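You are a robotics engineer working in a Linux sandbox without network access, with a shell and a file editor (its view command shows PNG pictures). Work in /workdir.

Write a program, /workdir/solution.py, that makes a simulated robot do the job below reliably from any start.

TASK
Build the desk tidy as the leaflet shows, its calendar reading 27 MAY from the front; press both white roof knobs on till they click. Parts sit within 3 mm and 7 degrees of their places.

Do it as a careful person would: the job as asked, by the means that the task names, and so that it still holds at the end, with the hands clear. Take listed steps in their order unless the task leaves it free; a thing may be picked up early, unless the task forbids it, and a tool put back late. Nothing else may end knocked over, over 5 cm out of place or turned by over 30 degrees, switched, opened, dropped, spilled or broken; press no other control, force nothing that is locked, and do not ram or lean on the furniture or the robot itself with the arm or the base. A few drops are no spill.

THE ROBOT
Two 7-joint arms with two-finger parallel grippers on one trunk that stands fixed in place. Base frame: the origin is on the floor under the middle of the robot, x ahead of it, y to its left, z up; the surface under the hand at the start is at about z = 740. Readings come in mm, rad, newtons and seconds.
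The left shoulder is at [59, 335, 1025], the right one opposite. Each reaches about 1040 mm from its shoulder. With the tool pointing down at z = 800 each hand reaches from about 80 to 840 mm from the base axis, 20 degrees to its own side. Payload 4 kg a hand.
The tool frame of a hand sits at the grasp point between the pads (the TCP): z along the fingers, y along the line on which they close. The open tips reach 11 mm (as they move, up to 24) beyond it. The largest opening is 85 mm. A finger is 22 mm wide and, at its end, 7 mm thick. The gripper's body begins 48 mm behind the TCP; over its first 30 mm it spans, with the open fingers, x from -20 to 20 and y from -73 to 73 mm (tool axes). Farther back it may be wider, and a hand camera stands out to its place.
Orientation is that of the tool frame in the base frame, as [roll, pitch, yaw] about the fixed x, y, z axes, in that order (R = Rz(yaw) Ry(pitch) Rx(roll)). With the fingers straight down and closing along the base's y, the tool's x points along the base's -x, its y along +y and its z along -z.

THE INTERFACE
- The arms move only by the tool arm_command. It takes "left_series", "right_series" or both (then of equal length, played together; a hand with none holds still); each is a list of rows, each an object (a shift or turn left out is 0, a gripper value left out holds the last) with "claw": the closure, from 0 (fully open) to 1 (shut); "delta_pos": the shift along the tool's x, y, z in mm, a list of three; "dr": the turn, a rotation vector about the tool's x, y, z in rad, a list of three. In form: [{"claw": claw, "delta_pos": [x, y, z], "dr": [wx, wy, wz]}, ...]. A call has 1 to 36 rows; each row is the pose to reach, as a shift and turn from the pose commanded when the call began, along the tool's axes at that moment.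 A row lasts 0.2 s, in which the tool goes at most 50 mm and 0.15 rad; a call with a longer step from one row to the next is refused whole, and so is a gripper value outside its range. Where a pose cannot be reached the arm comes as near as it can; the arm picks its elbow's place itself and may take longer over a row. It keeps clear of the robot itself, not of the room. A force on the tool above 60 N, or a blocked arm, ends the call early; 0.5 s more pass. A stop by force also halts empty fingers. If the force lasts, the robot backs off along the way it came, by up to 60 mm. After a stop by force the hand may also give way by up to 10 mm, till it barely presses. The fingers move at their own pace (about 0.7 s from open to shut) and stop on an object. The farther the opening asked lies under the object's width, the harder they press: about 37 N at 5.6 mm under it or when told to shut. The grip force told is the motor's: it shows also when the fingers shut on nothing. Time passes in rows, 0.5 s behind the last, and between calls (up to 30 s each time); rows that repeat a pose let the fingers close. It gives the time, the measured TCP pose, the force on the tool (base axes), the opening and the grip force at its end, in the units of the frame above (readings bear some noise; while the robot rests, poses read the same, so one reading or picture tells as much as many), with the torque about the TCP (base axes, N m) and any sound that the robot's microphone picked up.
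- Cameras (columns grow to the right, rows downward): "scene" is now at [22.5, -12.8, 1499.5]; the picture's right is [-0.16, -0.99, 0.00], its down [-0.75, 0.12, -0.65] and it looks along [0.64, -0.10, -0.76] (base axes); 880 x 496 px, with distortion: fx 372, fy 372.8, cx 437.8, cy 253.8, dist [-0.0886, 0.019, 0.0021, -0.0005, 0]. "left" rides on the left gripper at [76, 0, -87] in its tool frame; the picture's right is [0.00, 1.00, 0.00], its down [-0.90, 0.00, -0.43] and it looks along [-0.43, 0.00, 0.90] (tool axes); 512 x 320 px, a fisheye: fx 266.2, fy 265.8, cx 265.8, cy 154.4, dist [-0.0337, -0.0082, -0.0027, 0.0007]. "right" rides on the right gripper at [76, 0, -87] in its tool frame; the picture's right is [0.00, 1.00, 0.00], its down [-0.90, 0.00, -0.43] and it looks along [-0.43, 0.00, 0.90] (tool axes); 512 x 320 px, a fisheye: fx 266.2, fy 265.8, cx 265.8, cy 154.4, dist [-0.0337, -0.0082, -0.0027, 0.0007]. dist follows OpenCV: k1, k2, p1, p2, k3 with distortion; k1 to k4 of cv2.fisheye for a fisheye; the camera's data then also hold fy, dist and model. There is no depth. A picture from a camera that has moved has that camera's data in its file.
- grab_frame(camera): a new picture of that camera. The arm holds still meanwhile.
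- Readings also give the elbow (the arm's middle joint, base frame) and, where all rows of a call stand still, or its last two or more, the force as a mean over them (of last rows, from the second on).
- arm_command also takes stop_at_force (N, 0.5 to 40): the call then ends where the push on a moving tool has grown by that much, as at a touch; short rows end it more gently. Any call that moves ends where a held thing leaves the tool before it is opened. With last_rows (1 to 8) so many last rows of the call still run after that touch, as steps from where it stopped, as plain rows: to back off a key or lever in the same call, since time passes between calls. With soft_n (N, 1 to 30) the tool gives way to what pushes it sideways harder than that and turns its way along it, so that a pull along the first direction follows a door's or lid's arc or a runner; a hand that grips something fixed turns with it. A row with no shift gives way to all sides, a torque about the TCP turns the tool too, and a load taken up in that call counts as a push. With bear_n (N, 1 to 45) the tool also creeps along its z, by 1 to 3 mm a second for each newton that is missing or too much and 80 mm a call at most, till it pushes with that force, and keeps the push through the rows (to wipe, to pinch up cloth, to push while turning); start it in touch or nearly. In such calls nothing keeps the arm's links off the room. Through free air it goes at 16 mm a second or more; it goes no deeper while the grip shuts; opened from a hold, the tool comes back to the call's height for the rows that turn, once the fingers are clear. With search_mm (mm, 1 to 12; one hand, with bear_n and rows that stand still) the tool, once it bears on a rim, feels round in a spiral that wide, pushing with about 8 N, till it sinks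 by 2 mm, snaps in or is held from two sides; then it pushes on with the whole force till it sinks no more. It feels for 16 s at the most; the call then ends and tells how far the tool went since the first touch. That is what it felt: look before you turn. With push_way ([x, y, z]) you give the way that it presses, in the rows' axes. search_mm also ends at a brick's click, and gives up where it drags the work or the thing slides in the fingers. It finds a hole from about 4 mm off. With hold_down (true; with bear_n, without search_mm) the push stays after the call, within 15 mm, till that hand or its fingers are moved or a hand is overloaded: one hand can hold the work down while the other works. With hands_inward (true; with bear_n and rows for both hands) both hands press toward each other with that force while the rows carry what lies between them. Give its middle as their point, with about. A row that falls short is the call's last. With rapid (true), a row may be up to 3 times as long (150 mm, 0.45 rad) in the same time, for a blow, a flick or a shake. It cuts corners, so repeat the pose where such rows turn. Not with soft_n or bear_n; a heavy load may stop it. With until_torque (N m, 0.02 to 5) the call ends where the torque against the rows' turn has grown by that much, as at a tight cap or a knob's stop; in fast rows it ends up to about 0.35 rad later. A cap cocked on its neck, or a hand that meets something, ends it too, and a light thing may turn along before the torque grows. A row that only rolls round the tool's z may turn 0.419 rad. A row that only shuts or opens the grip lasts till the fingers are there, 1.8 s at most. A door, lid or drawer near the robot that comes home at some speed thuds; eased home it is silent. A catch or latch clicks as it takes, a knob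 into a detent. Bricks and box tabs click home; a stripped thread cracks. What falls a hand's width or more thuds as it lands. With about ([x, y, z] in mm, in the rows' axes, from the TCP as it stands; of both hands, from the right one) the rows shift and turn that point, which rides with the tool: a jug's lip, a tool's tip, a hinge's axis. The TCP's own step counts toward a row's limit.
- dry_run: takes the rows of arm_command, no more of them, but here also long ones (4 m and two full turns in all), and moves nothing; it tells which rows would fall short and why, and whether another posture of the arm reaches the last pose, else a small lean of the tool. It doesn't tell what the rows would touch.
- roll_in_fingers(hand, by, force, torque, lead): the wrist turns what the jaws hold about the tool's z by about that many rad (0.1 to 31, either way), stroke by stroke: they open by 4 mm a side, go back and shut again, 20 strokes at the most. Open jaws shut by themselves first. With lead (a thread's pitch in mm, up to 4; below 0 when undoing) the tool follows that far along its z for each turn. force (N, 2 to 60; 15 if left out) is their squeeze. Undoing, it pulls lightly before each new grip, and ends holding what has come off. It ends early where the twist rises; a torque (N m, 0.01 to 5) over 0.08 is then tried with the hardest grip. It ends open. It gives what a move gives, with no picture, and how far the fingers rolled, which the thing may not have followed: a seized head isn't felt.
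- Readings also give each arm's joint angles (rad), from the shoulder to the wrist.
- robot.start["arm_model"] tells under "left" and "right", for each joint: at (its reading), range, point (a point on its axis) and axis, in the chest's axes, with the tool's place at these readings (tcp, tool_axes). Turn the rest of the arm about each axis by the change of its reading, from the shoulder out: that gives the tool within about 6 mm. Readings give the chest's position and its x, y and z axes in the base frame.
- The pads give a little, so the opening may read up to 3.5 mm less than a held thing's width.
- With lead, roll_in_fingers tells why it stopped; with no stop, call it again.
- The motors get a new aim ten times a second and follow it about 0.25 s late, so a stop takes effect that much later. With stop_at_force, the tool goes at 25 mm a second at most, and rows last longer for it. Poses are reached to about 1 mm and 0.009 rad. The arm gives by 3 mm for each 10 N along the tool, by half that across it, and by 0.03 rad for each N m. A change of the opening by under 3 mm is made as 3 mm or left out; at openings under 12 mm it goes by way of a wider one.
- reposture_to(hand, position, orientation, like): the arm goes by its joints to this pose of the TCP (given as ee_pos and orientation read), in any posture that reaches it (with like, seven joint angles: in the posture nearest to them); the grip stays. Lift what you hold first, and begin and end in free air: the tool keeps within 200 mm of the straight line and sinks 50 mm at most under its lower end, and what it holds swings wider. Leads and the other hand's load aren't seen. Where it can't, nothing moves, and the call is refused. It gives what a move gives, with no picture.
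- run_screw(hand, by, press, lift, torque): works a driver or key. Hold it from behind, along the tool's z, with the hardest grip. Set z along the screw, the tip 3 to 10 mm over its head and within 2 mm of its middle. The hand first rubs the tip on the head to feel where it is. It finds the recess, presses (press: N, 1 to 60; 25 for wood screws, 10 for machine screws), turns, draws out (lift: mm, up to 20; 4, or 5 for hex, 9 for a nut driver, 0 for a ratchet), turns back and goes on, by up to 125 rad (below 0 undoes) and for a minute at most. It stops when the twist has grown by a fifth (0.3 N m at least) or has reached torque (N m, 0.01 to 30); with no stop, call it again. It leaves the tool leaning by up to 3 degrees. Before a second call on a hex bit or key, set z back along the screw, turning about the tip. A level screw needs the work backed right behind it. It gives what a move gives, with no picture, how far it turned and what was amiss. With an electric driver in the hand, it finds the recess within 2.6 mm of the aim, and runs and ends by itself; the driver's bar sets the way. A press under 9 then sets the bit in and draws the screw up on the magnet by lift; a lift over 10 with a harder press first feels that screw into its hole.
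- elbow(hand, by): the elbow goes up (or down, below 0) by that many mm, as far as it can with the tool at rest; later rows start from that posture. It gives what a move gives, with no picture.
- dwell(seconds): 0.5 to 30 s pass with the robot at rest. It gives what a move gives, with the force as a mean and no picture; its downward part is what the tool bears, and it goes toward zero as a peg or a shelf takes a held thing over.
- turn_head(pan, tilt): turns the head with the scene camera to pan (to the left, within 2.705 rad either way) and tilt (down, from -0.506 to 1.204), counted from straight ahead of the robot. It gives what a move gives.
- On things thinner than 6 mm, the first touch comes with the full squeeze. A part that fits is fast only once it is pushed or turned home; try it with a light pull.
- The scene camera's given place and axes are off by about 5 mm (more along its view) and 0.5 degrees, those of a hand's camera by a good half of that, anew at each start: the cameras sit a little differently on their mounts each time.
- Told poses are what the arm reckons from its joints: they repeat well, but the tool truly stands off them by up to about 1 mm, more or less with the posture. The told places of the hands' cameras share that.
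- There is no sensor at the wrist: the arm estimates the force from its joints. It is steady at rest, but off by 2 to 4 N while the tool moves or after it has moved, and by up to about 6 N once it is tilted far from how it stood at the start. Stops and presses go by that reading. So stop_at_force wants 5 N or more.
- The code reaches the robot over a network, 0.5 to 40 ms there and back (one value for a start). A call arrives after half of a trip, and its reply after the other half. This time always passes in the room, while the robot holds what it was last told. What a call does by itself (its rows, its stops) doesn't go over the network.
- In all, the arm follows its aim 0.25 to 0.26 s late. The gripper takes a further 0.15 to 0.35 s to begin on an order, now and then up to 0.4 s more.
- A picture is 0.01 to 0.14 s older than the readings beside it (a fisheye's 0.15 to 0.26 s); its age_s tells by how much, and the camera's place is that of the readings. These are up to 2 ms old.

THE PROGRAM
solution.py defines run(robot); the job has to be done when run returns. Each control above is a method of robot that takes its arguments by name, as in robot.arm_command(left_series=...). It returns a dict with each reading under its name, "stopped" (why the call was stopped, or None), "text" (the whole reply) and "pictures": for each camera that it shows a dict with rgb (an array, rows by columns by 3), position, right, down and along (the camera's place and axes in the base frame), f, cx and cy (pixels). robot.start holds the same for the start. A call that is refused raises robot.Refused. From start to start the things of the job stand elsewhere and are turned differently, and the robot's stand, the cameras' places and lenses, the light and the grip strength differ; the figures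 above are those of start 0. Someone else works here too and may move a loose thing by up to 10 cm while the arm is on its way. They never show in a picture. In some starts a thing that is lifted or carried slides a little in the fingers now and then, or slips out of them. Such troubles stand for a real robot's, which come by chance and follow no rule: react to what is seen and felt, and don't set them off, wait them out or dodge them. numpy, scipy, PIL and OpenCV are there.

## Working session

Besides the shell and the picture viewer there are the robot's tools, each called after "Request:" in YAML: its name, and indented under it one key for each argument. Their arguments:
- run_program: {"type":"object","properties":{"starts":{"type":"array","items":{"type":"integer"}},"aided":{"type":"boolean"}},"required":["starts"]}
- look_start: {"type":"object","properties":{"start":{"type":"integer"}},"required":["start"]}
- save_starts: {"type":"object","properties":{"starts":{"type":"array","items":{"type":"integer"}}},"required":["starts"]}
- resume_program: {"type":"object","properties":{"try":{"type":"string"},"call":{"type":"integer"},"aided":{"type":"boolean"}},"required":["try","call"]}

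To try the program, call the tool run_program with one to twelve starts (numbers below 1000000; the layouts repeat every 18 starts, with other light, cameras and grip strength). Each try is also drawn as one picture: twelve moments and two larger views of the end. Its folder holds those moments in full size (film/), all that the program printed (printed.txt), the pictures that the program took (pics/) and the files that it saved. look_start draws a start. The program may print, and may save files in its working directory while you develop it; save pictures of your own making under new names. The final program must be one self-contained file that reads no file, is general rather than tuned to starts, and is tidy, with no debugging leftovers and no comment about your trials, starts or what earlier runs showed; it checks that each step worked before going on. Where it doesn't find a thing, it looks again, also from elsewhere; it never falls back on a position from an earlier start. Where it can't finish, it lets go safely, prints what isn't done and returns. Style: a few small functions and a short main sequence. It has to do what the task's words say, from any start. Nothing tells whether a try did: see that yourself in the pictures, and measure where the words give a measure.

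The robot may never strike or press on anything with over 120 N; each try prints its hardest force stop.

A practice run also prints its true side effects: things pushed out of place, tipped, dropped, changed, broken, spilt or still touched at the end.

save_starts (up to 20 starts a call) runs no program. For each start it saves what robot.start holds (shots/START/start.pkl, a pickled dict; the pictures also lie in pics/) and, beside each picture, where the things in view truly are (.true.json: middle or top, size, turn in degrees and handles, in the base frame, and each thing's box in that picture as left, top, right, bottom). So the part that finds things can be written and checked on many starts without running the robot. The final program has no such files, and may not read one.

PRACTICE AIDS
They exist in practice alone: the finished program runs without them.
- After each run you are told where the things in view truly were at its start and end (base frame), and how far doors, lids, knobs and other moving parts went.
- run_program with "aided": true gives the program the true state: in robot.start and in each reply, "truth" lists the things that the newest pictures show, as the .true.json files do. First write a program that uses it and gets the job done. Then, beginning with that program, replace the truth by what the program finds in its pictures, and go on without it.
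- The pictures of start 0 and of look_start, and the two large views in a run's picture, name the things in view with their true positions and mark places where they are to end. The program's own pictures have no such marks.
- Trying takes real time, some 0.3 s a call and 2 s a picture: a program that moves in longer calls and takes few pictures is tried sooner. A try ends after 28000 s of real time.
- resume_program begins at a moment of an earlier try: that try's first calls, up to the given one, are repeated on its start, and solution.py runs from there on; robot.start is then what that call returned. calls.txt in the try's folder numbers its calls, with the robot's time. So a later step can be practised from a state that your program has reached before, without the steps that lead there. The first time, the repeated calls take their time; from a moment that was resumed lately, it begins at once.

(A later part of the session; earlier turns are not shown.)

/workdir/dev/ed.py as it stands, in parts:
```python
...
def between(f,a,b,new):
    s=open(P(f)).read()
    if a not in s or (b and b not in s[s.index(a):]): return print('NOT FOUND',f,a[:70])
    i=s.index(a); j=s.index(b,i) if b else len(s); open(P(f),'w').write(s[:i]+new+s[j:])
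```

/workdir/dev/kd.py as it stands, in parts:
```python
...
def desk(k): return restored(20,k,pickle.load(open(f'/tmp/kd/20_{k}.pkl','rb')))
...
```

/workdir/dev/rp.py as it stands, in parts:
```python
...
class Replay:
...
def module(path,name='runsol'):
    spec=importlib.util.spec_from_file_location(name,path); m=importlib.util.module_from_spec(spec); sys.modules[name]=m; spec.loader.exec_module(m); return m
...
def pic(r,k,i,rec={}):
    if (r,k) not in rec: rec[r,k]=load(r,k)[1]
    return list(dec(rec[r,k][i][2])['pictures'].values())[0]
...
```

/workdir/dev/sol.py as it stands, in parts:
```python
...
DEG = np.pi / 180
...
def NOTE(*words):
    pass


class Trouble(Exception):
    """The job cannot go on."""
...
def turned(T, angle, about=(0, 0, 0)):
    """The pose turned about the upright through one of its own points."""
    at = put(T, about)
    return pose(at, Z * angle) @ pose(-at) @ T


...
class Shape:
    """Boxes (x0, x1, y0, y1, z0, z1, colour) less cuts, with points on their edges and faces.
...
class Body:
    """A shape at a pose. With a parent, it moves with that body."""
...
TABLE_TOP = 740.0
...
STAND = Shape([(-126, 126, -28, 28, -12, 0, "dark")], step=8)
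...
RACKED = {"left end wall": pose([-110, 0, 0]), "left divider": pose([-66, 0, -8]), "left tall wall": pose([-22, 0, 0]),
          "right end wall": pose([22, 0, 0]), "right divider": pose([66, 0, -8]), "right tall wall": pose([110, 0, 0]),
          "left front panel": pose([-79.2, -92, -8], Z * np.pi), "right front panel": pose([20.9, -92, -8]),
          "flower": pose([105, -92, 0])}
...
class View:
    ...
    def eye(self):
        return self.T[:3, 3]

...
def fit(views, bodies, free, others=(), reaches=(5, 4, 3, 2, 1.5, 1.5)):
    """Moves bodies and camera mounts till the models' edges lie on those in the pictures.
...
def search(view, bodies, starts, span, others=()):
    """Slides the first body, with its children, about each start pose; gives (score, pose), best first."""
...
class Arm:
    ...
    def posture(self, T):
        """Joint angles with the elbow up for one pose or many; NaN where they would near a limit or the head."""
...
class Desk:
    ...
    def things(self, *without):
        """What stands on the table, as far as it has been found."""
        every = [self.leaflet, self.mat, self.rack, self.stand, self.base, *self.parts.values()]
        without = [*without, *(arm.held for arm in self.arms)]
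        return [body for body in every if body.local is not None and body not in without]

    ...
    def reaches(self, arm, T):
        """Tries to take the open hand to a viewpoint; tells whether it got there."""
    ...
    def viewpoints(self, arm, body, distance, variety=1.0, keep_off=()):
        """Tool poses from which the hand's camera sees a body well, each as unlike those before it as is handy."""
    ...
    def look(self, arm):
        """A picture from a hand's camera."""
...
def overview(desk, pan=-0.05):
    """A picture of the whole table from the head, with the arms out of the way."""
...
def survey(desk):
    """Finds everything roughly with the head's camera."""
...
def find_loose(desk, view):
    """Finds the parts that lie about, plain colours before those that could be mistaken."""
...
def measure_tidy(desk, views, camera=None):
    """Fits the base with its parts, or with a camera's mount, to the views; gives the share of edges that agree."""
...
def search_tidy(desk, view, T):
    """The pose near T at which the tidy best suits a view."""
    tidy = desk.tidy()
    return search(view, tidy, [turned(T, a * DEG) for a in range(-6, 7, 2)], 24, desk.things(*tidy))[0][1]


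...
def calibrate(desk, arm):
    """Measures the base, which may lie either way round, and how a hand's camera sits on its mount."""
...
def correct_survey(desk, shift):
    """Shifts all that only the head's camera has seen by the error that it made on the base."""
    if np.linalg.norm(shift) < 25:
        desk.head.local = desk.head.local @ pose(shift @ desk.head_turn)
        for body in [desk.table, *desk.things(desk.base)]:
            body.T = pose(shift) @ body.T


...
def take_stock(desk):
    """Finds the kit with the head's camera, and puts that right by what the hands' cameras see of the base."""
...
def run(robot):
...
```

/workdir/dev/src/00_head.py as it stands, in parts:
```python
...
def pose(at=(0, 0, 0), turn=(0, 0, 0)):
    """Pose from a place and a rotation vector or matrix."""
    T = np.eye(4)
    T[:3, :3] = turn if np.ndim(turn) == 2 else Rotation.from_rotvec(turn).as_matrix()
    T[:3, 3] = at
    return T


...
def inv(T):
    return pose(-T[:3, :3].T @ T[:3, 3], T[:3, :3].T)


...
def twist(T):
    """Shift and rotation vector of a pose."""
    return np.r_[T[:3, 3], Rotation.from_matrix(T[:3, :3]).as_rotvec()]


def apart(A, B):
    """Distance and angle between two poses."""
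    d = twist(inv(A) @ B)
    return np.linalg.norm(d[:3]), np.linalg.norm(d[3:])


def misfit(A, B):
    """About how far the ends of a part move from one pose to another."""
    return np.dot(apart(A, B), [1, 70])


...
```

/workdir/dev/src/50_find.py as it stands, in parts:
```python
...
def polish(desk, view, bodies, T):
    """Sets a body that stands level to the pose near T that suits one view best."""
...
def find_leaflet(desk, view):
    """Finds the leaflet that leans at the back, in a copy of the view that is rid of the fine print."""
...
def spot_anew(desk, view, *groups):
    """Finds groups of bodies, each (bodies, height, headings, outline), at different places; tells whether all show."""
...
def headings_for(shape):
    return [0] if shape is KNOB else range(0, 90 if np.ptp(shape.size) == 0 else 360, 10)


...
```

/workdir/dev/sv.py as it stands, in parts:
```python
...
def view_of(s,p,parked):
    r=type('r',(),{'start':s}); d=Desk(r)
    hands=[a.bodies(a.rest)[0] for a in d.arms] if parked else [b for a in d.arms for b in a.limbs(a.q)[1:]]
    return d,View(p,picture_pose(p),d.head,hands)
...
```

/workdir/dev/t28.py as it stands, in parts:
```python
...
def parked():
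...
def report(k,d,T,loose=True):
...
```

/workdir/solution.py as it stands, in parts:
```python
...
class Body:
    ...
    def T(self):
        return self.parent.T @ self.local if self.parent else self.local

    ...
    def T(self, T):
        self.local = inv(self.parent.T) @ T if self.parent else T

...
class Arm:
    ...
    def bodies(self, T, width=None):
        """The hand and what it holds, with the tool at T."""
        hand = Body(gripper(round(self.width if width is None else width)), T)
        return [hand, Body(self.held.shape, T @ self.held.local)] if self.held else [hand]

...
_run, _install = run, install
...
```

```bash
cd /workdir/dev; cat src/20_vision.py
```

```text
# ---------------------------------------------------------------- seeing

# Each colour as log(r / g) and log(b / g) off grey, and its least and greatest brightness over the table's.
COLOURS = {"table": (-0.13, 0.09, 0.3, 9), "blue": (-0.42, 0.38, 0, 9), "green": (-0.34, -0.38, 0, 9),
           "teal": (-0.76, -0.06, 0, 9), "pink": (0.43, 0.15, 0, 9), "purple": (0.25, 0.5, 0, 9),
           "wood": (0.15, -0.29, 0, 9), "cream": (0.08, -0.2, 0, 9), "yellow": (0.18, -0.75, 0, 9),
           "orange": (0.5, -0.55, 0, 9), "white": (0, -0.02, 0, 9), "paper": (0.02, -0.05, 0.55, 9),
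           "dark": (-0.02, 0.03, 0, 0.85)}


class Camera(Body):
    """What a camera's views share: the small error of its mount, and how it shows grey and the table."""

    def __init__(self):
        super().__init__(None, np.eye(4))
        self.grey, self.bright, self.casts = np.zeros(2), 5.1, []


def picture_pose(picture):
    u, _, vt = np.linalg.svd(np.c_[picture["right"], picture["down"], picture["along"]])
    return pose(picture["position"], u @ vt)


class View:
    """A picture with the camera's pose and lens, and the robot's hands and their loads that stand in it."""

    def __init__(self, picture, told, camera, hands=(), loads=()):
        self.told, self.camera, self.hands, self.loads = told, camera, hands, loads
        self.focal = np.array([picture["f"], picture.get("fy", picture["f"])])
        self.centre = np.array([picture["cx"], picture["cy"]])
        self.dist = np.asarray(picture.get("dist", np.zeros(5)), float)
        self.fisheye = picture.get("model") == "fisheye"
        self.rgb = cv2.GaussianBlur(picture["rgb"].astype(np.float32), (0, 0), 0.6)
        self.logs, self.maps = np.log(self.rgb + 4), {}
        self.top = np.log(np.maximum(np.percentile(self.rgb, 99.8, axis=(0, 1)), 0.8 * max(self.rgb.max(), 245)) + 4)
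        self.balance()

    @property
    def T(self):
        return self.told @ self.camera.T

    @property
    def eye(self):
        return self.T[:3, 3]

    def seen_from(self, frame):
        """The same view with all poses given in another frame, for looking at the hands' loads."""
        view = copy.copy(self)
        view.told, view.loads = inv(frame) @ self.told, ()
        view.hands = [Body(hand.shape, inv(frame) @ hand.T) for hand in self.hands]
        return view

    def lens(self, q):
        """Pixels of points in the camera's own frame."""
        xy, z, k = q[..., :2], q[..., 2:], self.dist
        if self.fisheye:
            r = np.linalg.norm(xy, axis=-1, keepdims=True) + 1e-9
            t = np.minimum(np.arctan2(r, z), 1.4)
            xy = xy / r * t * np.polyval([*k[3::-1], 1], t * t)
        else:
            xy = np.clip(xy / np.maximum(z, 1e-3), -2, 2)
            r2 = (xy ** 2).sum(-1, keepdims=True)
            xy = xy * (np.polyval([k[4], k[1], k[0], 1], r2) + 2 * xy @ k[[3, 2], None]) + r2 * k[[3, 2]]
        return xy * self.focal + self.centre

    def pixels(self, points):
        return self.lens(put(inv(self.T), points))

    def slope(self, points):
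        """Pixels per mm along the base's axes, as (n, 2, 3)."""
        uv = self.pixels(points[..., None, :] + np.r_[AXES, -AXES] / 2)
        return np.swapaxes(uv[..., :3, :] - uv[..., 3:, :], -1, -2)

    def sees(self, points, bodies=()):
        uv = self.pixels(points)
        ok = (uv > 4).all(1) & (uv < np.array(self.rgb.shape[1::-1]) - 5).all(1)
        if self.fisheye:
            ok &= np.linalg.norm(uv - self.centre, axis=1) < 245
        for body in [*self.hands, *self.loads, *bodies]:
            ok[ok] = ~body.hides(points[ok], self.eye)
        return ok

    def sample(self, uv, image=None):
        return cv2.remap(self.rgb if image is None else image, np.ascontiguousarray(uv, np.float32), None,
                         cv2.INTER_LINEAR, borderMode=cv2.BORDER_REPLICATE)

    def balance(self):
        """Learns the camera's colour cast from the bluer part of the table, where it is not overexposed."""
        spots = np.mgrid[340:800:10, -350:400:10, TABLE_TOP:TABLE_TOP + 1].reshape(3, -1).T
        logs = self.sample(self.pixels(spots)[None], self.logs)[0][self.sees(spots)]
        blue, sound = logs[:, 2] - logs[:, 0], (logs < self.top - 0.05).all(1)
        if sound.sum() > 50:
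            r, g, b = np.median(logs[sound & (blue >= np.percentile(blue[sound], 60))], axis=0)
            self.camera.casts.append([r - g + 0.15, b - g - 0.11, np.median(logs[blue >= np.percentile(blue, 60)])])
            cast = np.median(self.camera.casts, axis=0)
            self.camera.grey, self.camera.bright = cast[:2], cast[2]

    def above_surroundings(self, level):
        around = cv2.medianBlur(np.clip(100 * level, 0, 255).astype(np.uint8), 91 if self.fisheye else 21)
        return level - around / np.float32(100)

    @cached_property
    def glow(self):
        """How much brighter each pixel is than its surroundings."""
        return self.above_surroundings(self.logs[..., 0] - 3.1)

    @cached_property
    def warmth(self):
        """How much redder and brighter each pixel is than its surroundings; shadows hardly change that."""
        return self.above_surroundings(1.2 * self.logs[..., 0] - self.logs[..., 2])

    def shadowless(self):
        """The same view with its edges taken from the warmth, weighted so that blur does not shift them."""
        view, blue = copy.copy(self), self.rgb[..., 2] + 4
        shade = 100 + 150 * np.expm1(self.warmth) * blue / cv2.GaussianBlur(blue, (0, 0), 5)
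        view.rgb, view.maps = np.dstack([shade] * 3), {"white": self.likeness("white")}
        return view

    def likeness(self, colour):
        """For each pixel, how well it shows the colour, from 0 to 1."""
        if colour not in self.maps:
            *hue, least, most = COLOURS[colour]
            tint = np.insert(hue + self.camera.grey, 1, 0)
            top = self.top + (0 if colour in ("wood", "cream") else 9)
            k = (tint - top).argmin()
            hue, seen = (logs[..., [0, 2]] - logs[..., [1]] - self.camera.grey
                         for logs in (np.minimum(self.logs[..., [k]] + tint - tint[k], top), self.logs))
            size = np.linalg.norm(hue, axis=-1, keepdims=True) + 1e-6
            depth = np.clip((seen * hue).sum(-1, keepdims=True) / size ** 2, 0.7, 1.4)
            like = np.exp(-((seen - depth * hue) ** 2 / (0.085 + 0.1 * size) ** 2).sum(-1))
            like *= np.clip((top[k] - self.logs[..., k]) / 0.06, 0, 1)
            light = np.exp(self.logs.mean(-1) - self.camera.bright)
            like *= (light > least) & (light < most)
            if colour == "white":
                like *= np.clip((self.glow - 0.03) / 0.12, 0, 1)
                tint = np.exp(-((seen @ [0.8, 0.6]) / 0.15) ** 2) * np.clip((0.45 - seen @ [0.6, -0.8]) / 0.15, 0, 1)
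                like = np.maximum(like, 0.8 * tint * np.clip((self.warmth - 0.08) / 0.15, 0, 1))
            if colour == "wood" and not self.fisheye:
                lines = cv2.morphologyEx(self.rgb[..., 2], cv2.MORPH_BLACKHAT, np.ones((9, 9))) > 40
                glare = np.clip((self.logs - self.top + 0.06) / 0.04, 0, 1).min(-1)
                like = np.maximum(like, 0.6 * glare * ndimage.maximum_filter(lines, 21))
            self.maps[colour] = like.astype(np.float32)
        return self.maps[colour]

    def cover(self, bodies, rim=0.0, colours=None):
        """The pixels that the bodies cover, or only their boxes of some colours."""
        mask = np.zeros(self.rgb.shape[:2], np.float32)
        for body in bodies:
            for box, colour in zip(body.shape.boxes + np.tile([-rim, rim], 3), body.shape.colours):
                q = put(inv(self.T) @ body.T, np.vstack([p for p, _ in box_lines(box, 50)]))
                q = q[q[:, 2] > 0.2 * np.linalg.norm(q, axis=1)]
                if len(q) and (colours is None or colour in colours):
                    cv2.fillConvexPoly(mask, cv2.convexHull(self.lens(q).round().astype(np.int32)), 1)
        return mask

    def unexplained(self, colour, known):
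        """For each pixel, how well it shows the colour where none of the known bodies accounts for that.

        The plywood edges of any of them pass for orange, and the grey holders for a dim white.
        """
        gaps = {c: np.hypot(*np.subtract(hue, COLOURS[colour])[:2]) for c, hue in COLOURS.items()}
        alike = {c for c in COLOURS if colour == "orange" or gaps[c] < 0.33}
        covered = self.cover(known, 1.5 if self.fisheye else 5, alike - {"table", "dark"})
        if colour == "white":
            covered = np.maximum(covered, self.cover(known, 8, ["dark"]) * (self.glow < 0.2))
        return np.minimum(2 * self.likeness(colour), 1) * (1 - covered) * (1 - self.cover(known, 20, ["paper"]))

    def grain(self, blur):
        """Edge strength and direction about each pixel, as a vector at twice the edge's angle."""
        if blur not in self.maps:
            gx, gy = (cv2.Sobel(self.rgb, cv2.CV_32F, i, 1 - i) / 4 for i in (1, 0))
            twice = np.dstack([(gy * gy - gx * gx).sum(-1), -2 * (gx * gy).sum(-1)])
            floor = (10 + 0.1 * self.rgb.mean(-1, keepdims=True)) ** 2
            twice /= np.linalg.norm(twice, axis=-1, keepdims=True) + floor
            self.maps[blur] = cv2.GaussianBlur(twice, (0, 0), blur)
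        return self.maps[blur]

    def edge_points(self, body, bodies):
        """The body's edge points that are in sight, in its own frame."""
        edges = body.shape.outline(put(inv(body.T), self.eye))
        return edges[self.sees(put(body.T, edges[:, :3]), bodies)]

    def face_points(self, body, bodies):
        """The body's surface points that face the camera in plain sight, and their colours."""
        faces, colours = body.shape.faces
        points, normals = put(body.T, faces[:, :3]), faces[:, 3:] @ body.T[:3, :3].T
        ok = ((self.eye - points) * normals).sum(1) > 0.3 * np.linalg.norm(self.eye - points, axis=1)
        ok[ok] = self.sees(points[ok], bodies)
        return points[ok], colours[ok]

    def traces(self, T, edges):
        """Edge points in the base frame, with their slopes and their directions in the picture."""
        points = put(T, edges[:, :3])
        slope = self.slope(points)
        tangent = np.einsum("nij,nj->ni", slope, edges[:, 3:] @ T[:3, :3].T)
        return points, slope, tangent / (np.linalg.norm(tangent, axis=1, keepdims=True) + 1e-9)

    def nearest_edges(self, uv, tangent, reach):
        """Offsets across each edge point to the likeliest picture edge, and their strength (0 to 1)."""
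        t = np.arange(-reach - 1.5, reach + 1.6, 0.5)
        line = uv[:, None] + t[:, None] * (tangent[:, ::-1] * [-1, 1])[:, None]
        profile = sum(self.sample(line + s * tangent[:, None]) for s in (-1.5, -0.5, 0.5, 1.5)) / 4
        step = np.linalg.norm(profile[:, 3:] - profile[:, :-3], axis=2)
        t = t[1:-2] + 0.25
        a, b, c = step[:, :-2], step[:, 1:-1], step[:, 2:]
        floor = 4 + 0.04 * profile.mean((1, 2))[:, None]
        strength = np.where((b > a) & (b >= c) & (b > floor), b / (b + 3 * floor), 0)
        best = (strength * np.exp(-(t[1:-1] / reach) ** 2)).argmax(1)
        a, b, c, strength = (v[np.arange(len(uv)), best] for v in (a, b, c, strength))
        return t[1:-1][best] + 0.25 * (a - c) / np.minimum(a - 2 * b + c, -1e-6), strength


def motion_terms(across, points, T):
    """Pixels per shift and turn of the frame T, along its own axes."""
    g = across @ T[:3, :3]
    return np.c_[g, np.cross(put(inv(T), points), g)]


def fit(views, bodies, free, others=(), reaches=(5, 4, 3, 2, 1.5, 1.5)):
    """Moves bodies and camera mounts till the models' edges lie on those in the pictures.

    free maps each of them to its leeway (three shifts, three turns); others only hide things.
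    Returns for each body which of its edge points in sight lie on a picture edge.
    """
    index = {thing: slice(6 * i, 6 * i + 6) for i, thing in enumerate(free)}
    first = {thing: thing.local for thing in free}
    prior = 1 / np.concatenate([np.broadcast_to(s, 6) for s in free.values()]) ** 2
    for k, reach in enumerate(reaches):
        if k % 3 == 0:
            shown = {(v, b): v.edge_points(b, [*bodies, *others]) for v in views for b in bodies}
        A, y, strengths, agree = [np.zeros((0, len(prior)))], [[]], [[]], {b: [[]] for b in bodies}
        for (view, body), edges in shown.items():
            if len(edges):
                points, slope, tangent = view.traces(body.T, edges)
                offset, strength = view.nearest_edges(view.pixels(points), tangent, reach)
                across = np.einsum("ni,nij->nj", tangent[:, ::-1] * [-1, 1], slope)
                rows = np.zeros((len(points), len(prior)))
                for thing in {body, body.parent} & set(free):
                    rows[:, index[thing]] = motion_terms(across, points, thing.T)
                if view.camera in free:
                    rows[:, index[view.camera]] = -motion_terms(across, points, view.T)
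                A.append(rows)
                y.append(offset)
                strengths.append(strength)
                agree[body].append((strength > 0) & (np.abs(offset) < 0.8))
        A, y, strengths = np.vstack(A), np.concatenate(y), np.concatenate(strengths)
        drift = np.concatenate([twist(inv(first[thing]) @ thing.local) for thing in free])
        step = np.zeros(len(prior))
        for scale in (reach, reach / 2, reach / 4, reach / 4):
            w = 4 * strengths / (1 + ((y - A @ step) / scale) ** 2) ** 2
            step = np.linalg.solve(A.T * w @ A + np.diag(prior), A.T @ (w * y) - prior * drift)
        for thing, i in index.items():
            thing.local = thing.local @ pose(step[i][:3], step[i][3:])
    return [np.concatenate(agree[body]) for body in bodies]


def share(agreements):
    """The share of edge points that lie on a picture edge; a handful of points counts for little."""
    points = np.concatenate(agreements)
    return points.sum() / max(len(points), 12)


def match(view, bodies, shifts=np.zeros((1, 3)), others=(), blur=1.0):
    """How well the bodies, shifted by each of the shifts, agree with the picture's colours and edges."""
    def under(points, slope, image):
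        return view.sample(view.pixels(points)[:, None] + np.swapaxes(slope @ shifts.T, 1, 2), image)

    hues, lines = [np.zeros((2, len(shifts)))], [np.zeros((4, len(shifts)))]
    for body in bodies:
        points, colours = view.face_points(body, [*bodies, *others])
        for colour in set(colours):
            some = points[colours == colour][::1 + len(points) // 100]
            hues.append(under(some, view.slope(some), view.likeness(colour)))
        edges = view.edge_points(body, [*bodies, *others])
        if len(edges):
            points, slope, t = view.traces(body.T, edges[::1 + len(edges) // 120])
            twice = np.c_[t[:, 0] ** 2 - t[:, 1] ** 2, 2 * t[:, 0] * t[:, 1]]
            lines.append(np.maximum(np.einsum("nsk,nk->ns", under(points, slope, view.grain(blur)), twice), 0))
    return np.vstack(hues).mean(0) * np.vstack(lines).mean(0)


def search(view, bodies, starts, span, others=()):
    """Slides the first body, with its children, about each start pose; gives (score, pose), best first."""
    root, kept, found = bodies[0], bodies[0].local, []
    size = max(2 * np.linalg.norm(starts[0][:3, 3] - view.eye) / view.focal[0], span / 8)
    n = int(span / size + 0.01)
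    shifts = size * np.mgrid[-n:n + 1, -n:n + 1, 0:1].reshape(3, -1).T
    for T in starts:
        root.T = T
        scores = match(view, bodies, shifts, others, blur=1.0 if span < 8 * size else 2.0)
        found.append((scores.max(), pose(shifts[scores.argmax()]) @ T))
    root.local = kept
    return sorted(found, key=lambda f: -f[0])


def blobs(view, like, shape, rest, table):
    """Places on the table, as (score, place), where a map of the picture shows a patch like a shape at any heading."""
    cell, corners = 3, put(rest, shape.hull if shape is KNOB else shape.corners)
    level = corners[:, 2].mean()
    grid = np.moveaxis(np.mgrid[-400:400:cell, -600:600:cell, 0:1][..., 0], 0, -1) + [*table.T[:2, 3], level]
    behind = view.eye + (grid - view.eye) * (view.eye[2] - TABLE_TOP) / (view.eye[2] - level)
    seen = view.sees(grid.reshape(-1, 3)).reshape(grid.shape[:2])
    seen &= (np.abs(put(inv(table.T), behind)[..., :2]) < TABLE.hi[:2] - (12 if view.fisheye else 35)).all(-1)
    flat, best = view.sample(view.pixels(grid), like) * seen, -np.inf
    slant = np.average(grid, (0, 1), flat + 1e-9 * seen + 1e-15) - view.eye
    for turn in np.arange(0, np.pi, np.pi / 18):
        p = put(spin(Z, turn), corners - corners.mean(0))
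        p = (p - p[:, 2:] * np.clip(slant / slant[2], -1.5, 1.5))[:, 1::-1] / cell
        half = int(np.abs(p).max()) + 5
        inner = np.zeros((2 * half + 1, 2 * half + 1))
        cv2.fillConvexPoly(inner, cv2.convexHull((p + half).round().astype(np.int32)), 1)
        rim = cv2.dilate(inner, np.ones((7, 7))) - inner
        kernel = inner / inner.sum() - (1.4 if shape is KNOB else 0.7) * rim / rim.sum()
        best = np.maximum(best, cv2.filter2D(flat, -1, kernel))
    peaks = np.argwhere((best == cv2.dilate(best, np.ones((13, 13)))) & (best > 0.02))
    return sorted(((best[i, j], grid[i, j]) for i, j in peaks), key=lambda peak: -peak[0])


def evidence(view, shape, table, known):
    """For each of a shape's colours a map: 1 where it shows unexplained, -1 where it lacks and nothing may hide it."""
    standing = [*view.hands, *(body for body in known if body.shape.colours[0] != "dark")]
    over_table, plain = np.pad(view.cover([table], 25)[1:-1, 1:-1], 1), 1 - view.cover(standing)
    return [over_table * (view.unexplained(colour, known) - plain * np.maximum(1 - 2 * view.likeness(colour), 0))
            for colour in np.unique(shape.faces[1])]


def aspect_match(view, maps, grain, shape, poses, near):
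    """How much of the maps the shape covers at each pose, and how well its edges run along the picture's."""
    def pixels(points):
        return view.lens(points @ np.swapaxes(M[:, :3, :3], 1, 2) + M[:, None, :3, 3])

    M = inv(view.T) @ poses
    eyes = -np.einsum("nji,nj->ni", M[:, :3, :3], M[:, :3, 3]) - shape.middle
    points, colours, areas, edges = (table[(eyes @ SIGHTS.T).argmax(1)] for table in shape.aspects)
    uv, nearness = pixels(points), np.minimum(((view.eye - near) ** 2).sum() / (eyes ** 2).sum(1), 1.5)
    score = sum(view.sample(uv, layer) * (colours == i) for i, layer in enumerate(maps)).mean(1) * areas * nearness
    if grain is not None:
        uv = pixels(edges[..., :3])
        twice = np.exp(2j * np.angle((pixels(edges[..., :3] + edges[..., 3:]) - uv) @ [1, 1j]))
        score += 3 * np.maximum((view.sample(uv, grain) @ [1, -1j] * twice).real, 0).mean(1) * np.clip(score, 0, 0.6)
    return score


def jostled(poses, about, shift, angle, random):
    """The poses, each shifted and turned at random about one of its own points."""
    moves, sizes = np.tile(np.eye(4), (len(poses), 1, 1)), random.uniform(0.2, 1, (len(poses), 1))
    moves[:, :3, :3] = Rotation.from_rotvec(random.normal(0, angle, (len(poses), 3)) * sizes).as_matrix()
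    moves[:, :3, 3] = random.normal(0, shift, (len(poses), 3)) * sizes
    return poses @ pose(about) @ moves @ pose(-about)


def locate(views, shape, near, table, known, seed):
    """Poses of any tilt near a place in which a shape fills the unexplained patches of its colours, best first."""
    def scores(poses, size):
        each = [aspect_match(view, [cv2.GaussianBlur(layer, (0, 0), 1 + 3 * size) for layer in layers],
                             view.grain(0.6 + 6 * size) if size < 0.5 else None, shape, poses, near)
                for view, layers in zip(views, maps)]
        lowest = (poses[:, 2, :3] @ shape.hull.T).min(1) + poses[:, 2, 3] - TABLE_TOP
        distance = np.linalg.norm(poses[:, :3] @ [*shape.middle, 1] - near, axis=1)
        astray = np.maximum(abs(lowest - 52) - 53, distance - 120)
        return (np.mean(each, 0) + np.min(each, 0)) / 2 - 0.05 * np.maximum(astray, 0)

    random, maps = np.random.default_rng(seed), [evidence(view, shape, table, known) for view in views]
    poses = jostled(np.tile(pose(near + 15 * Z - shape.middle), (8000, 1, 1)), shape.middle, 45, 9, random)
    poses, angle = poses[np.argsort(-scores(poses, 1))], min(40 / shape.size.max(), 0.7)
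    for count, size in (200, 1), (80, 0.5), (40, 0.35), (0, 0.3), (25, 0.2), (15, 0.08):
        poses = poses[:count] if count else np.array([T @ S for T in poses[:8] for S in [np.eye(4), *shape.flips[0]]])
        for _ in range(7):
            tries = np.r_[poses, jostled(np.tile(poses, (15, 1, 1)), shape.middle, 14 * size, angle * size, random)]
            values = scores(tries, size).reshape(16, -1)
            poses = tries.reshape(16, -1, 4, 4)[values.argmax(0), np.arange(len(poses))][np.argsort(-values.max(0))]
    NOTE("locate", values.max())
    distinct = [T for i, T in enumerate(poses) if all(misfit(T, U) > 8 for U in poses[:i])]
    return distinct[:4] if values.max() > 0.12 else []


def hue_share(views, body, others):
    """How well the body's faces show their colours in the views, from 0 to 1."""
    found = [np.zeros(2)]
    for view in views:
        points, colours = view.face_points(body, [body, *others])
        found += [view.sample(view.pixels(points[colours == c])[None], view.likeness(c))[0] for c in set(colours)]
    return np.concatenate(found).mean()


def legibility(views, body, prints, others):
    """How well the marks on the body's faces agree with the prints, each (pose of the face, bitmap)."""
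    total = 0.0
    for view, (face, marks) in itertools.product(views, prints):
        T, (h, w) = body.T @ face, marks.shape
        facing = T[:3, 2] @ unit(view.eye - T[:3, 3])
        row, column = np.mgrid[:h, :w]
        points = put(T, np.dstack([column - (w - 1) / 2, (h - 1) / 2 - row, 0 * row]) / 2)
        if facing > 0.3 and view.sees(points[::h - 1, ::w - 1].reshape(-1, 3), others).all():
            shade = view.sample(view.pixels(points), view.logs).mean(-1)
            ink = cv2.morphologyEx(shade, cv2.MORPH_BLACKHAT, np.ones((15, 15)))
            total += facing * (cv2.matchTemplate(ink, marks[2:-2, 2:-2], cv2.TM_CCOEFF_NORMED).max() ** 3 - 0.3)
    return total


def hole_in(views, centre):
    """The direction in which a knob's hole shows as a dark spot; straight down if it does not show."""
    ways = Rotation.from_euler("ZY", np.c_[np.arange(900) * 2.4, np.arccos(np.linspace(-0.7, 1, 900))])
    spots = np.stack([ways.apply(p) for p in [7.3 * Z, *ring(6.9 * Z, Z, 4.5, 8)[:, :3]]], 1)
    total = np.zeros(len(spots))
    for view in views:
        facing = spots @ unit(view.eye - centre) / KNOB.radius
        shade = view.sample(view.pixels(centre + spots), view.logs).mean(-1)
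        depth = np.where(facing[:, 1:] > 0.45, shade[:, 1:], 9).min(1) - shade[:, 0]
        total += np.where((facing[:, 0] > 0.4) & view.sees(centre + spots[:, 0]), depth - 0.1, 0)
    NOTE("hole", total.max(), unit(spots[total.argmax(), 0]))
    return unit(spots[total.argmax(), 0]) if total.max() > 0.6 else -Z
```

```bash
cd /workdir/dev; cat sv.py; python rp.py 31 515 0 70 | cut -c1-130; cat ../runs/031_start515/log.txt | cut -c1-160 | head -40
```

```text
# survey test set: (name, start dict, picture, truth, parked?)
from t10 import *
import json, rp
def cases(which):
    for k in which:
        if isinstance(k,tuple):
            s,rec=rp.load(*k); rep=[c[2] for c in rec[:8] if c[0]=='grab_frame'][0]
            yield '%d/%d'%k,s,rp.dec(rep)['pictures']['scene'],rep['truth'],True
        else:
            s=R(k).start
            yield str(k),s,s['pictures']['scene'],json.load(open(f'/workdir/shots/{k}/pics/000_scene.true.json'))['things'],False
def view_of(s,p,parked):
    r=type('r',(),{'start':s}); d=Desk(r)
    hands=[a.bodies(a.rest)[0] for a in d.arms] if parked else [b for a in d.arms for b in a.limbs(a.q)[1:]]
    return d,View(p,picture_pose(p),d.head,hands)
ALL=[(15,k) for k in range(18,28)]+list(range(100,140))
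def tr(T,n): return sorted([t for t in T if t['name']==n],key=lambda t:-t['centre'][1])
if __name__=='__main__':
  ks=ALL[int(sys.argv[2])::int(sys.argv[3])]
  for name,s,p,T,parked in cases(ks):
    d,v=view_of(s,p,parked)
    if sys.argv[1]=='col':
        b=Body(BASE,tpose(tr(T,'desk tidy base')[0],BASE)); pts,_=v.face_points(b,[b]); uv=v.pixels(pts)[None]
        c=v.sample(uv)[0]; o=np.argsort(c.sum(1))
        print(name,np.percentile(v.rgb,99.8,axis=(0,1)).round(),'base',c[o[len(o)//2]].round(),c[o[-len(o)//10]].round(),'grey',d.head.grey.round(2),'like %.2f'%v.sample(uv,v.likeness('wood')).mean())
        continue
    ok=find_furniture(d,v); out=[]
    if ok: find_loose(d,v)
    e=np.linalg.norm((d.parts['left end wall'].middle-tr(T,'end wall')[0]['centre'])[:2]) if d.rack.local is not None else 999
    if e>14: out.append('RACK %.0f'%e)
    for n,m in NAMES.items():
        b=d.base if m=='base' else d.parts[m]; t=tr(T,n)
        if t:
            vis=v.sees(put(pose(t[0]['centre']),np.r_[AXES,-AXES]*15)).mean()
            e=999 if b.local is None else np.linalg.norm(b.middle[:2]-t[0]['centre'][:2])
            if e>16: out.append('%s %.0f%s'%(m.upper() if m in('base','back wall') else m,e,'' if vis>.9 else '(hid)'))
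    print(name,ok,*out,sep=' | ',flush=True)
0 reposture_to left  [ 210.3  410.1 1050.2] [180.    0.2   0. ] w85.3 F[-1.1  0.3 -0.3]  6.7
1 reposture_to right  [ 210.1 -410.  1050.4] [-179.9    0.1   -0.1] w85.3 F[ 1.6 -1.1  1.2]  13.5
2 turn_head     14.6
3 grab_frame scene    
4 turn_head     39.7
5 grab_frame scene    
6 turn_head     42.5
7 grab_frame scene    
8 reposture_to left  [795.4 -57.5 893.8] [151.9  -6.5  67.9] w85.3 F[-1.8 -0.8  0. ]  52.0
9 dwell     53.0
10 grab_frame left    
11 reposture_to left  [ 795.9 -103.4  863.9] [170.5 -38.3  15. ] w85.3 F[-1.2 -1.1 -0.3]  55.6
12 dwell     56.6
13 grab_frame left    
14 reposture_to left  [802.7 -98.8 867.5] [-164.8  -32.1  -47.1] w85.3 F[ 0.2 -1.6  0.1]  61.0
15 dwell     62.0
16 grab_frame left    
17 reposture_to left  [ 777.  -108.5  894.4] [-151.9   -6.6 -107.8] w85.3 F[-1.1 -1.1  0.3]  66.3
18 dwell     67.3
19 grab_frame left    
20 reposture_to left  [791.3 -68.5 854.4] [-157.    16.8 -171.8] w85.3 F[-1.  -2.5  2.4]  72.2
21 dwell     73.2
22 grab_frame left    
23 reposture_to left  [ 209.6  410.5 1050. ] [180.   -0.2  -0.1] w85.3 F[-0.6  1.3  0. ]  80.8
24 turn_head     81.8
25 grab_frame scene    
23@73 tidy 0.00 [0.] [ 876.33 -124.68  753.  ] 90.70
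23@73 tidy 0.33 [0.3] [ 879.93 -129.14  753.  ] -89.23
26@82 CRASH the base is not to be found Traceback (most recent call last):
  File "solution.py", line 2471, in run
    take_stock(desk)
    ~~~~~~~~~~^^^^^^
  File "solution.py", line 2464, in take_stock
    calibrate(desk, arm)
    ~~~~~~~~~^^^^^^^^^^^
  File "solution.py", line 1656, in calibrate
    raise Trouble("the base is not to be found")
<run_path>.Trouble: the base is not to be found

26@82 END real 186.35
```

```bash
cd /workdir/dev; cat > t62.py <<'E'
from rp import *
m=module('/workdir/runs/031_start515/solution.py'); R=Replay(31,515,8)
m.NOTE=lambda *w:None
old=m.spot
def spot(desk,view,bodies,*a,**k):
    f=old(desk,view,bodies,*a,**k)
    print(R.i,[n for n in('mat','rack','base') if getattr(desk,n) is bodies[0]] or getattr(bodies[0],'name',''),[(round(s,3),T[:2,3].round().tolist()) for s,T in f]); return f
m.spot=spot
try: m._run(R)
except Stop: pass
ims=[pic(31,515,i)['rgb'] for i in (3,5,7)]
cv2.imwrite('/tmp/a.png',np.vstack(ims[:2])[...,::-1])
print([(t['name'],t['centre']) for t in R.rec[3][2]['truth']])
E
rm -f /tmp/a.png; python t62.py
```

```text
4 ['mat'] [(np.float64(0.475), [660.0, -315.0]), (np.float64(0.164), [662.0, -382.0])]
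4 ['rack'] [(np.float64(0.404), [591.0, 288.0]), (np.float64(0.105), [611.0, 285.0])]
4 back wall [(np.float64(0.446), [728.0, -15.0]), (np.float64(0.25), [728.0, -82.0]), (np.float64(0.167), [720.0, -163.0]), (np.float64(0.146), [842.0, -128.0])]
4 ['base'] [(np.float64(0.238), [745.0, -18.0]), (np.float64(0.201), [936.0, -143.0]), (np.float64(0.169), [442.0, 42.0]), (np.float64(0.145), [939.0, 78.0])]
4 pink cube [(np.float64(0.429), [471.0, -435.0]), (np.float64(0.018), [875.0, -529.0])]
4 green bar [(np.float64(0.201), [357.0, -222.0]), (np.float64(0.007), [568.0, 53.0]), (np.float64(0.005), [534.0, 84.0]), (np.float64(0.003), [547.0, 26.0])]
4 blue bar [(np.float64(0.33), [574.0, -78.0]), (np.float64(0.018), [977.0, -356.0]), (np.float64(0.012), [930.0, -582.0]), (np.float64(0.012), [950.0, -298.0])]
4 roof [(np.float64(0.627), [756.0, -261.0]), (np.float64(0.337), [675.0, -477.0]), (np.float64(0.285), [897.0, -521.0]), (np.float64(0.181), [549.0, 63.0])]
4 shelf [(np.float64(0.487), [660.0, -474.0]), (np.float64(0.234), [887.0, -513.0]), (np.float64(0.182), [543.0, 66.0]), (np.float64(0.047), [377.0, 39.0])]
4 drawer [(np.float64(0.333), [884.0, -510.0]), (np.float64(0.165), [539.0, 41.0]), (np.float64(0.055), [336.0, 12.0]), (np.float64(0.042), [377.0, 23.0])]
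4 cream cube [(np.float64(0.275), [567.0, -423.0]), (np.float64(0.226), [534.0, 85.0]), (np.float64(0.197), [543.0, 29.0]), (np.float64(0.017), [376.0, 39.0])]
4 white bar [(np.float64(0.481), [638.0, -270.0]), (np.float64(0.069), [613.0, -186.0]), (np.float64(0.046), [570.0, 75.0]), (np.float64(0.014), [532.0, -148.0])]
4 left knob [(np.float64(0.49), [594.0, -192.0]), (np.float64(0.274), [513.0, -129.0]), (np.float64(0.071), [561.0, 102.0]), (np.float64(0.062), [576.0, 20.0])]
4 right knob [(np.float64(0.274), [513.0, -129.0]), (np.float64(0.071), [561.0, 102.0]), (np.float64(0.062), [576.0, 20.0]), (np.float64(0.046), [495.0, 74.0])]
[('desk tidy base', [449.0, 39.0, 746.0]), ('tidy back wall', [725.0, -15.0, 783.0]), ('tall inner wall', [601.0, 304.0, 798.0]), ('tall inner wall', [558.0, 185.0, 798.0]), ('end wall', [632.0, 390.0, 783.0]), ('end wall', [587.0, 265.0, 783.0]), ('front panel', [534.0, 392.0, 779.0]), ('front panel', [501.0, 297.0, 779.0]), ('pen divider', [572.0, 224.0, 779.0]), ('pen divider', [617.0, 348.0, 779.0]), ('little drawer', [887.0, -513.0, 752.0]), ('calendar shelf', [664.0, -470.0, 761.0]), ('green month bar', [362.0, -221.0, 746.0]), ('blue month bar', [576.0, -78.0, 746.0]), ('white month bar', [639.0, -265.0, 752.0]), ('pink date cube', [479.0, -432.0, 758.0])]
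```

View /tmp/a.png

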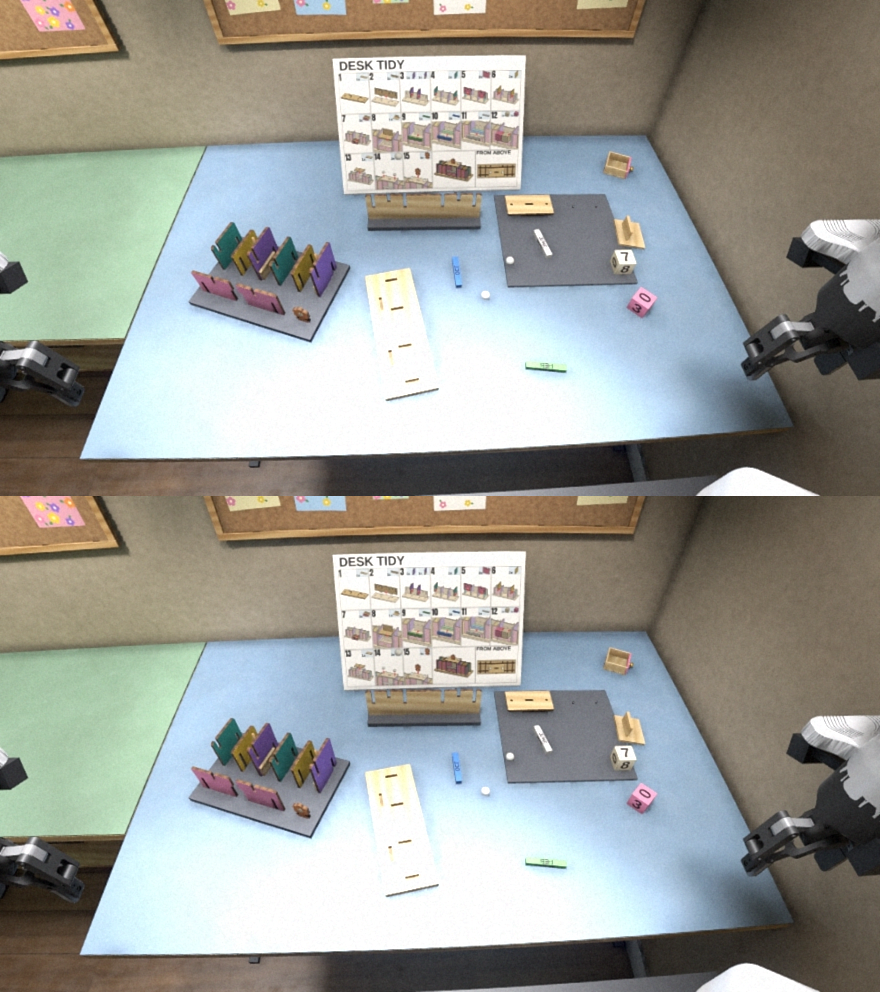

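```bash
cd /workdir/dev; python - <<'E'
from ed import *
between('50_find.py','def spot_anew(','def headings_for(','''def spot_anew(desk, view, *groups, missed=()):
    """Finds groups of bodies, each (bodies, height, headings, outline), at different places; tells whether all show.

    The last group is less likely to be at poses where it has been missed before.
    """
    found = [spot(desk, view, bodies, pose(Z * height), headings, 2 * len(groups), 30, outline)
             for bodies, height, headings, outline in groups]
    found[-1] = [(score / 2 ** sum(apart(T, U)[0] < 60 for U in missed), T) for score, T in found[-1]]
    choices = [choice for choice in itertools.product(*found) if all(score > 0.02 for score, _ in choice)
               and all(apart(A, B)[0] > 70 for (_, A), (_, B) in itertools.combinations(choice, 2))]
    for (bodies, *_), (_, T) in zip(groups, max(choices, key=lambda choice: sum(s for s, _ in choice), default=())):
        polish(desk, view, bodies, T)
    return bool(choices)


def find_furniture(desk, view, missed=()):
    """Finds the table, the mat, the rack, the leaflet, the back wall and the base; tells whether all were seen."""
    table, rack, wall = desk.table, desk.rack, desk.parts["back wall"]
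    for body in desk.things():
        body.local = None
    table.T = search(view, [table], [pose([x, y, TABLE_TOP]) for x in (570, 650, 730) for y in (-80, 0, 80)], 44)[0][1]
    fit([view], [table], {table: [20, 20, 0.1, 1e-4, 1e-4, 0.01], desk.head: [4, 4, 6, 0.008, 0.008, 0.008]})
    racked = [Body(desk.parts[name].shape, T, rack) for name, T in RACKED.items()]
    load = Shape([(-120, 110, -92, 38, 0, 70, colour) for colour in ("teal", "purple", "yellow", "pink")])
    if not (spot_anew(desk, view, ([desk.mat], 0, range(-12, 13, 3), None))
            and spot_anew(desk, view, ([rack, *racked], 12, range(-135, -44, 5), load))):
        return False
    for name, body in zip(RACKED, racked):
        desk.parts[name].T = desk.parts[name].home = body.T
    find_leaflet(desk, view)
    if not spot_anew(desk, view, ([wall, Body(STAND, np.eye(4), wall)], 12, range(-130, -50, 4), None),
                     ([desk.base], 13, range(0, 180, 4), None), missed=missed):
        return False
    desk.stand.T = wall.home = wall.T
    return True


''')
E
cat > t63.py <<'E'
# leaflet before the wall: compare with the stored results
from t28 import *
for i,(k,s,p,T) in enumerate(parked()):
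    if i%2!=int(sys.argv[1]) or k<int(sys.argv[2]): continue
    d,v=view_of(s,p,True)
    ok=find_furniture(d,v)
    A=d.leaflet.T
    find_leaflet(d,v)
    e=misfit(A,d.leaflet.T)
    if e>6 or not ok: print(k,k%18,ok,'leaflet',round(e),twist(inv(A)@d.leaflet.T).round(2),flush=True)
    report(k,d,T,False)
    print('.',end='',flush=True)
E
./build.sh; python -c "
from t28 import *
print(len(list(parked())))"; (timeout 560 python t63.py 0 430 > /tmp/h1.txt 2>&1 & timeout 560 python t63.py 1 430 > /tmp/h2.txt 2>&1; wait); cat /tmp/h1.txt /tmp/h2.txt
```

```text
111
437 5 True leaflet 14 [ 3.36 -4.74  1.44 -0.    0.01  0.12]
437 | 5 | BACK WALL 148 | [None, None]
......508 4 True leaflet 57 [  7.85 -20.94   1.69  -0.02   0.01   0.49]
.510 6 True leaflet 6 [ 2.44 -3.09  1.41 -0.01  0.01  0.02]
...........505 1 True leaflet 26 [-10.87   6.21  -6.37  -0.    -0.01  -0.17]
.507 3 True leaflet 7 [-3.37  1.44 -1.92  0.   -0.   -0.05]
.509 | 5 | BACK WALL 144 | [None, None]
.......
```

```bash
cd /workdir/dev; python - <<'E'
from ed import *
between('50_find.py','def spot_anew(','def headings_for(','''def spot_anew(desk, view, *groups, missed=()):
    """Finds groups of bodies, each (bodies, height, headings, outline), at different places; tells whether all show.

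    A place counts for less each time that a closer look has missed them there.
    """
    found = [[(score / 2 ** sum(apart(T, U)[0] < 60 for U in missed), T)
              for score, T in spot(desk, view, bodies, pose(Z * height), headings, 2 + len(groups), 30, outline)
              if score > 0.03] for bodies, height, headings, outline in groups]
    choices = [choice for choice in itertools.product(*found)
               if all(apart(A, B)[0] > 70 for (_, A), (_, B) in itertools.combinations(choice, 2))]
    for (bodies, *_), (_, T) in zip(groups, max(choices, key=lambda choice: sum(s for s, _ in choice), default=())):
        polish(desk, view, bodies, T)
    return bool(choices)


def find_furniture(desk, view, missed=()):
    """Finds the table, the mat, the rack, the back wall, the leaflet and the base; tells whether all were seen.

    The base is sought once more at the end, as the leaflet's print may have been taken for it.
    """
    table, rack, wall = desk.table, desk.rack, desk.parts["back wall"]
    for body in desk.things():
        body.local = None
    table.T = search(view, [table], [pose([x, y, TABLE_TOP]) for x in (570, 650, 730) for y in (-80, 0, 80)], 44)[0][1]
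    fit([view], [table], {table: [20, 20, 0.1, 1e-4, 1e-4, 0.01], desk.head: [4, 4, 6, 0.008, 0.008, 0.008]})
    racked = [Body(desk.parts[name].shape, T, rack) for name, T in RACKED.items()]
    load = Shape([(-120, 110, -92, 38, 0, 70, colour) for colour in ("teal", "purple", "yellow", "pink")])
    if not (spot_anew(desk, view, ([desk.mat], 0, range(-12, 13, 3), None))
            and spot_anew(desk, view, ([rack, *racked], 12, range(-135, -44, 5), load))):
        return False
    for name, body in zip(RACKED, racked):
        desk.parts[name].T = desk.parts[name].home = body.T
    base = [desk.base], 13, range(0, 180, 4), None
    if not spot_anew(desk, view, ([wall, Body(STAND, np.eye(4), wall)], 12, range(-130, -50, 4), None), base):
        return False
    desk.stand.T = wall.home = wall.T
    find_leaflet(desk, view)
    return spot_anew(desk, view, base, missed=missed)


''')
between('50_find.py','def survey(','def find_loose(','')
between('50_find.py','def calibrate(','def correct_survey(','''def calibrate(desk, arm):
    """Measures the base, either way round, and how a hand's camera sits on its mount; tells whether the base showed."""
    tour = sorted(itertools.islice(desk.viewpoints(arm, desk.base, 240, 4), 5), key=lambda T: arm.posture(T)[6])
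    views, results = [desk.look(arm) for T in tour if desk.reaches(arm, T)], []
    if len(views) < 3:
        return False
    for T in desk.base.T, turned(desk.base.T, np.pi):
        arm.camera.local = np.eye(4)
        desk.base.T = search_tidy(desk, views[0], T)
        results.append((measure_tidy(desk, views, arm.camera), desk.base.T, arm.camera.local))
    edges, desk.base.T, arm.camera.local = max(results, key=lambda r: r[0])
    NOTE("mount", arm.name, len(views), twist(arm.camera.T) / [1, 1, 1, DEG, DEG, DEG])
    return edges > 0.6


''')
between('70_job.py','def take_stock(','def run(','''def take_stock(desk):
    """Finds the kit with the head's camera, and puts that right by what the hands' cameras see of the base."""
    missed = []
    for pan in (-0.05, 0.15, -0.25) * 2:
        view = overview(desk, pan)
        if find_furniture(desk, view, missed):
            find_loose(desk, view)
            rough = desk.base.T
            if all(calibrate(desk, arm) for arm in desk.arms):
                return correct_survey(desk, (desk.base.T - rough)[:3, 3] * [1, 1, 0])
            missed.append(rough)
    raise Trouble("the kit is not to be found")


''')
E
grep -n "BASE = " -A8 src/15_kit.py; grep -n "survey" *.py src/*.py | grep -v "^sol.py" | cut -c1-140 | head -20
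```

```text
33:BASE = Shape([(-130, 130, -46, 46, -13, 0, "wood")],
34-             [*both((*gap(40.5), -16.3, 8.2, -9, 1)), *both((*gap(108.5), -16.3, 8.2, -9, 1)),
35-              *both((42.3, 72.8, *gap(24), -9, 1))])
36-BACK_WALL = Shape([(-123.5, 123.5, -3, 3, 0, 70, "wood"), *both((42.5, 72.5, -3, 3, -8, 0, "wood"))],
37-                  [c for x, z in ((40.5, 35), (74.5, 52), (108.5, 35)) for c in both((*gap(x), -4, 4, z, 71))])
38-END_WALL = Shape([(-3, 3, -38, 38, 0, 70, "teal"), (-3, 3, -15, 9, -8, 0, "teal")],
39-                 [(-4, 4, *gap(-25), 45, 71), (-4, 4, *gap(25), -1, 35)])
40-DIVIDER = Shape([(-3, 3, -38, 38, 0, 70, "yellow")], [(-4, 4, *gap(y), -1, 52) for y in (-25, 25)])
41-FRONT_PANEL = Shape([(-43, 43, -3, 3, 45, 70, "pink"), (-36.7, 43, -3, 3, 0, 45, "pink")],
pv.py:19:    correct_survey(d,(d.base.middle-rough)*[1,1,0]); return d
sv.py:1:# survey test set: (name, start dict, picture, truth, parked?)
t46.py:10:survey(d); print(d.table.T[:3,3],np.degrees(heading(d.table.T)))
src/50_find.py:334:def correct_survey(desk, shift):
src/70_job.py:526:                return correct_survey(desk, (desk.base.T - rough)[:3, 3] * [1, 1, 0])
```

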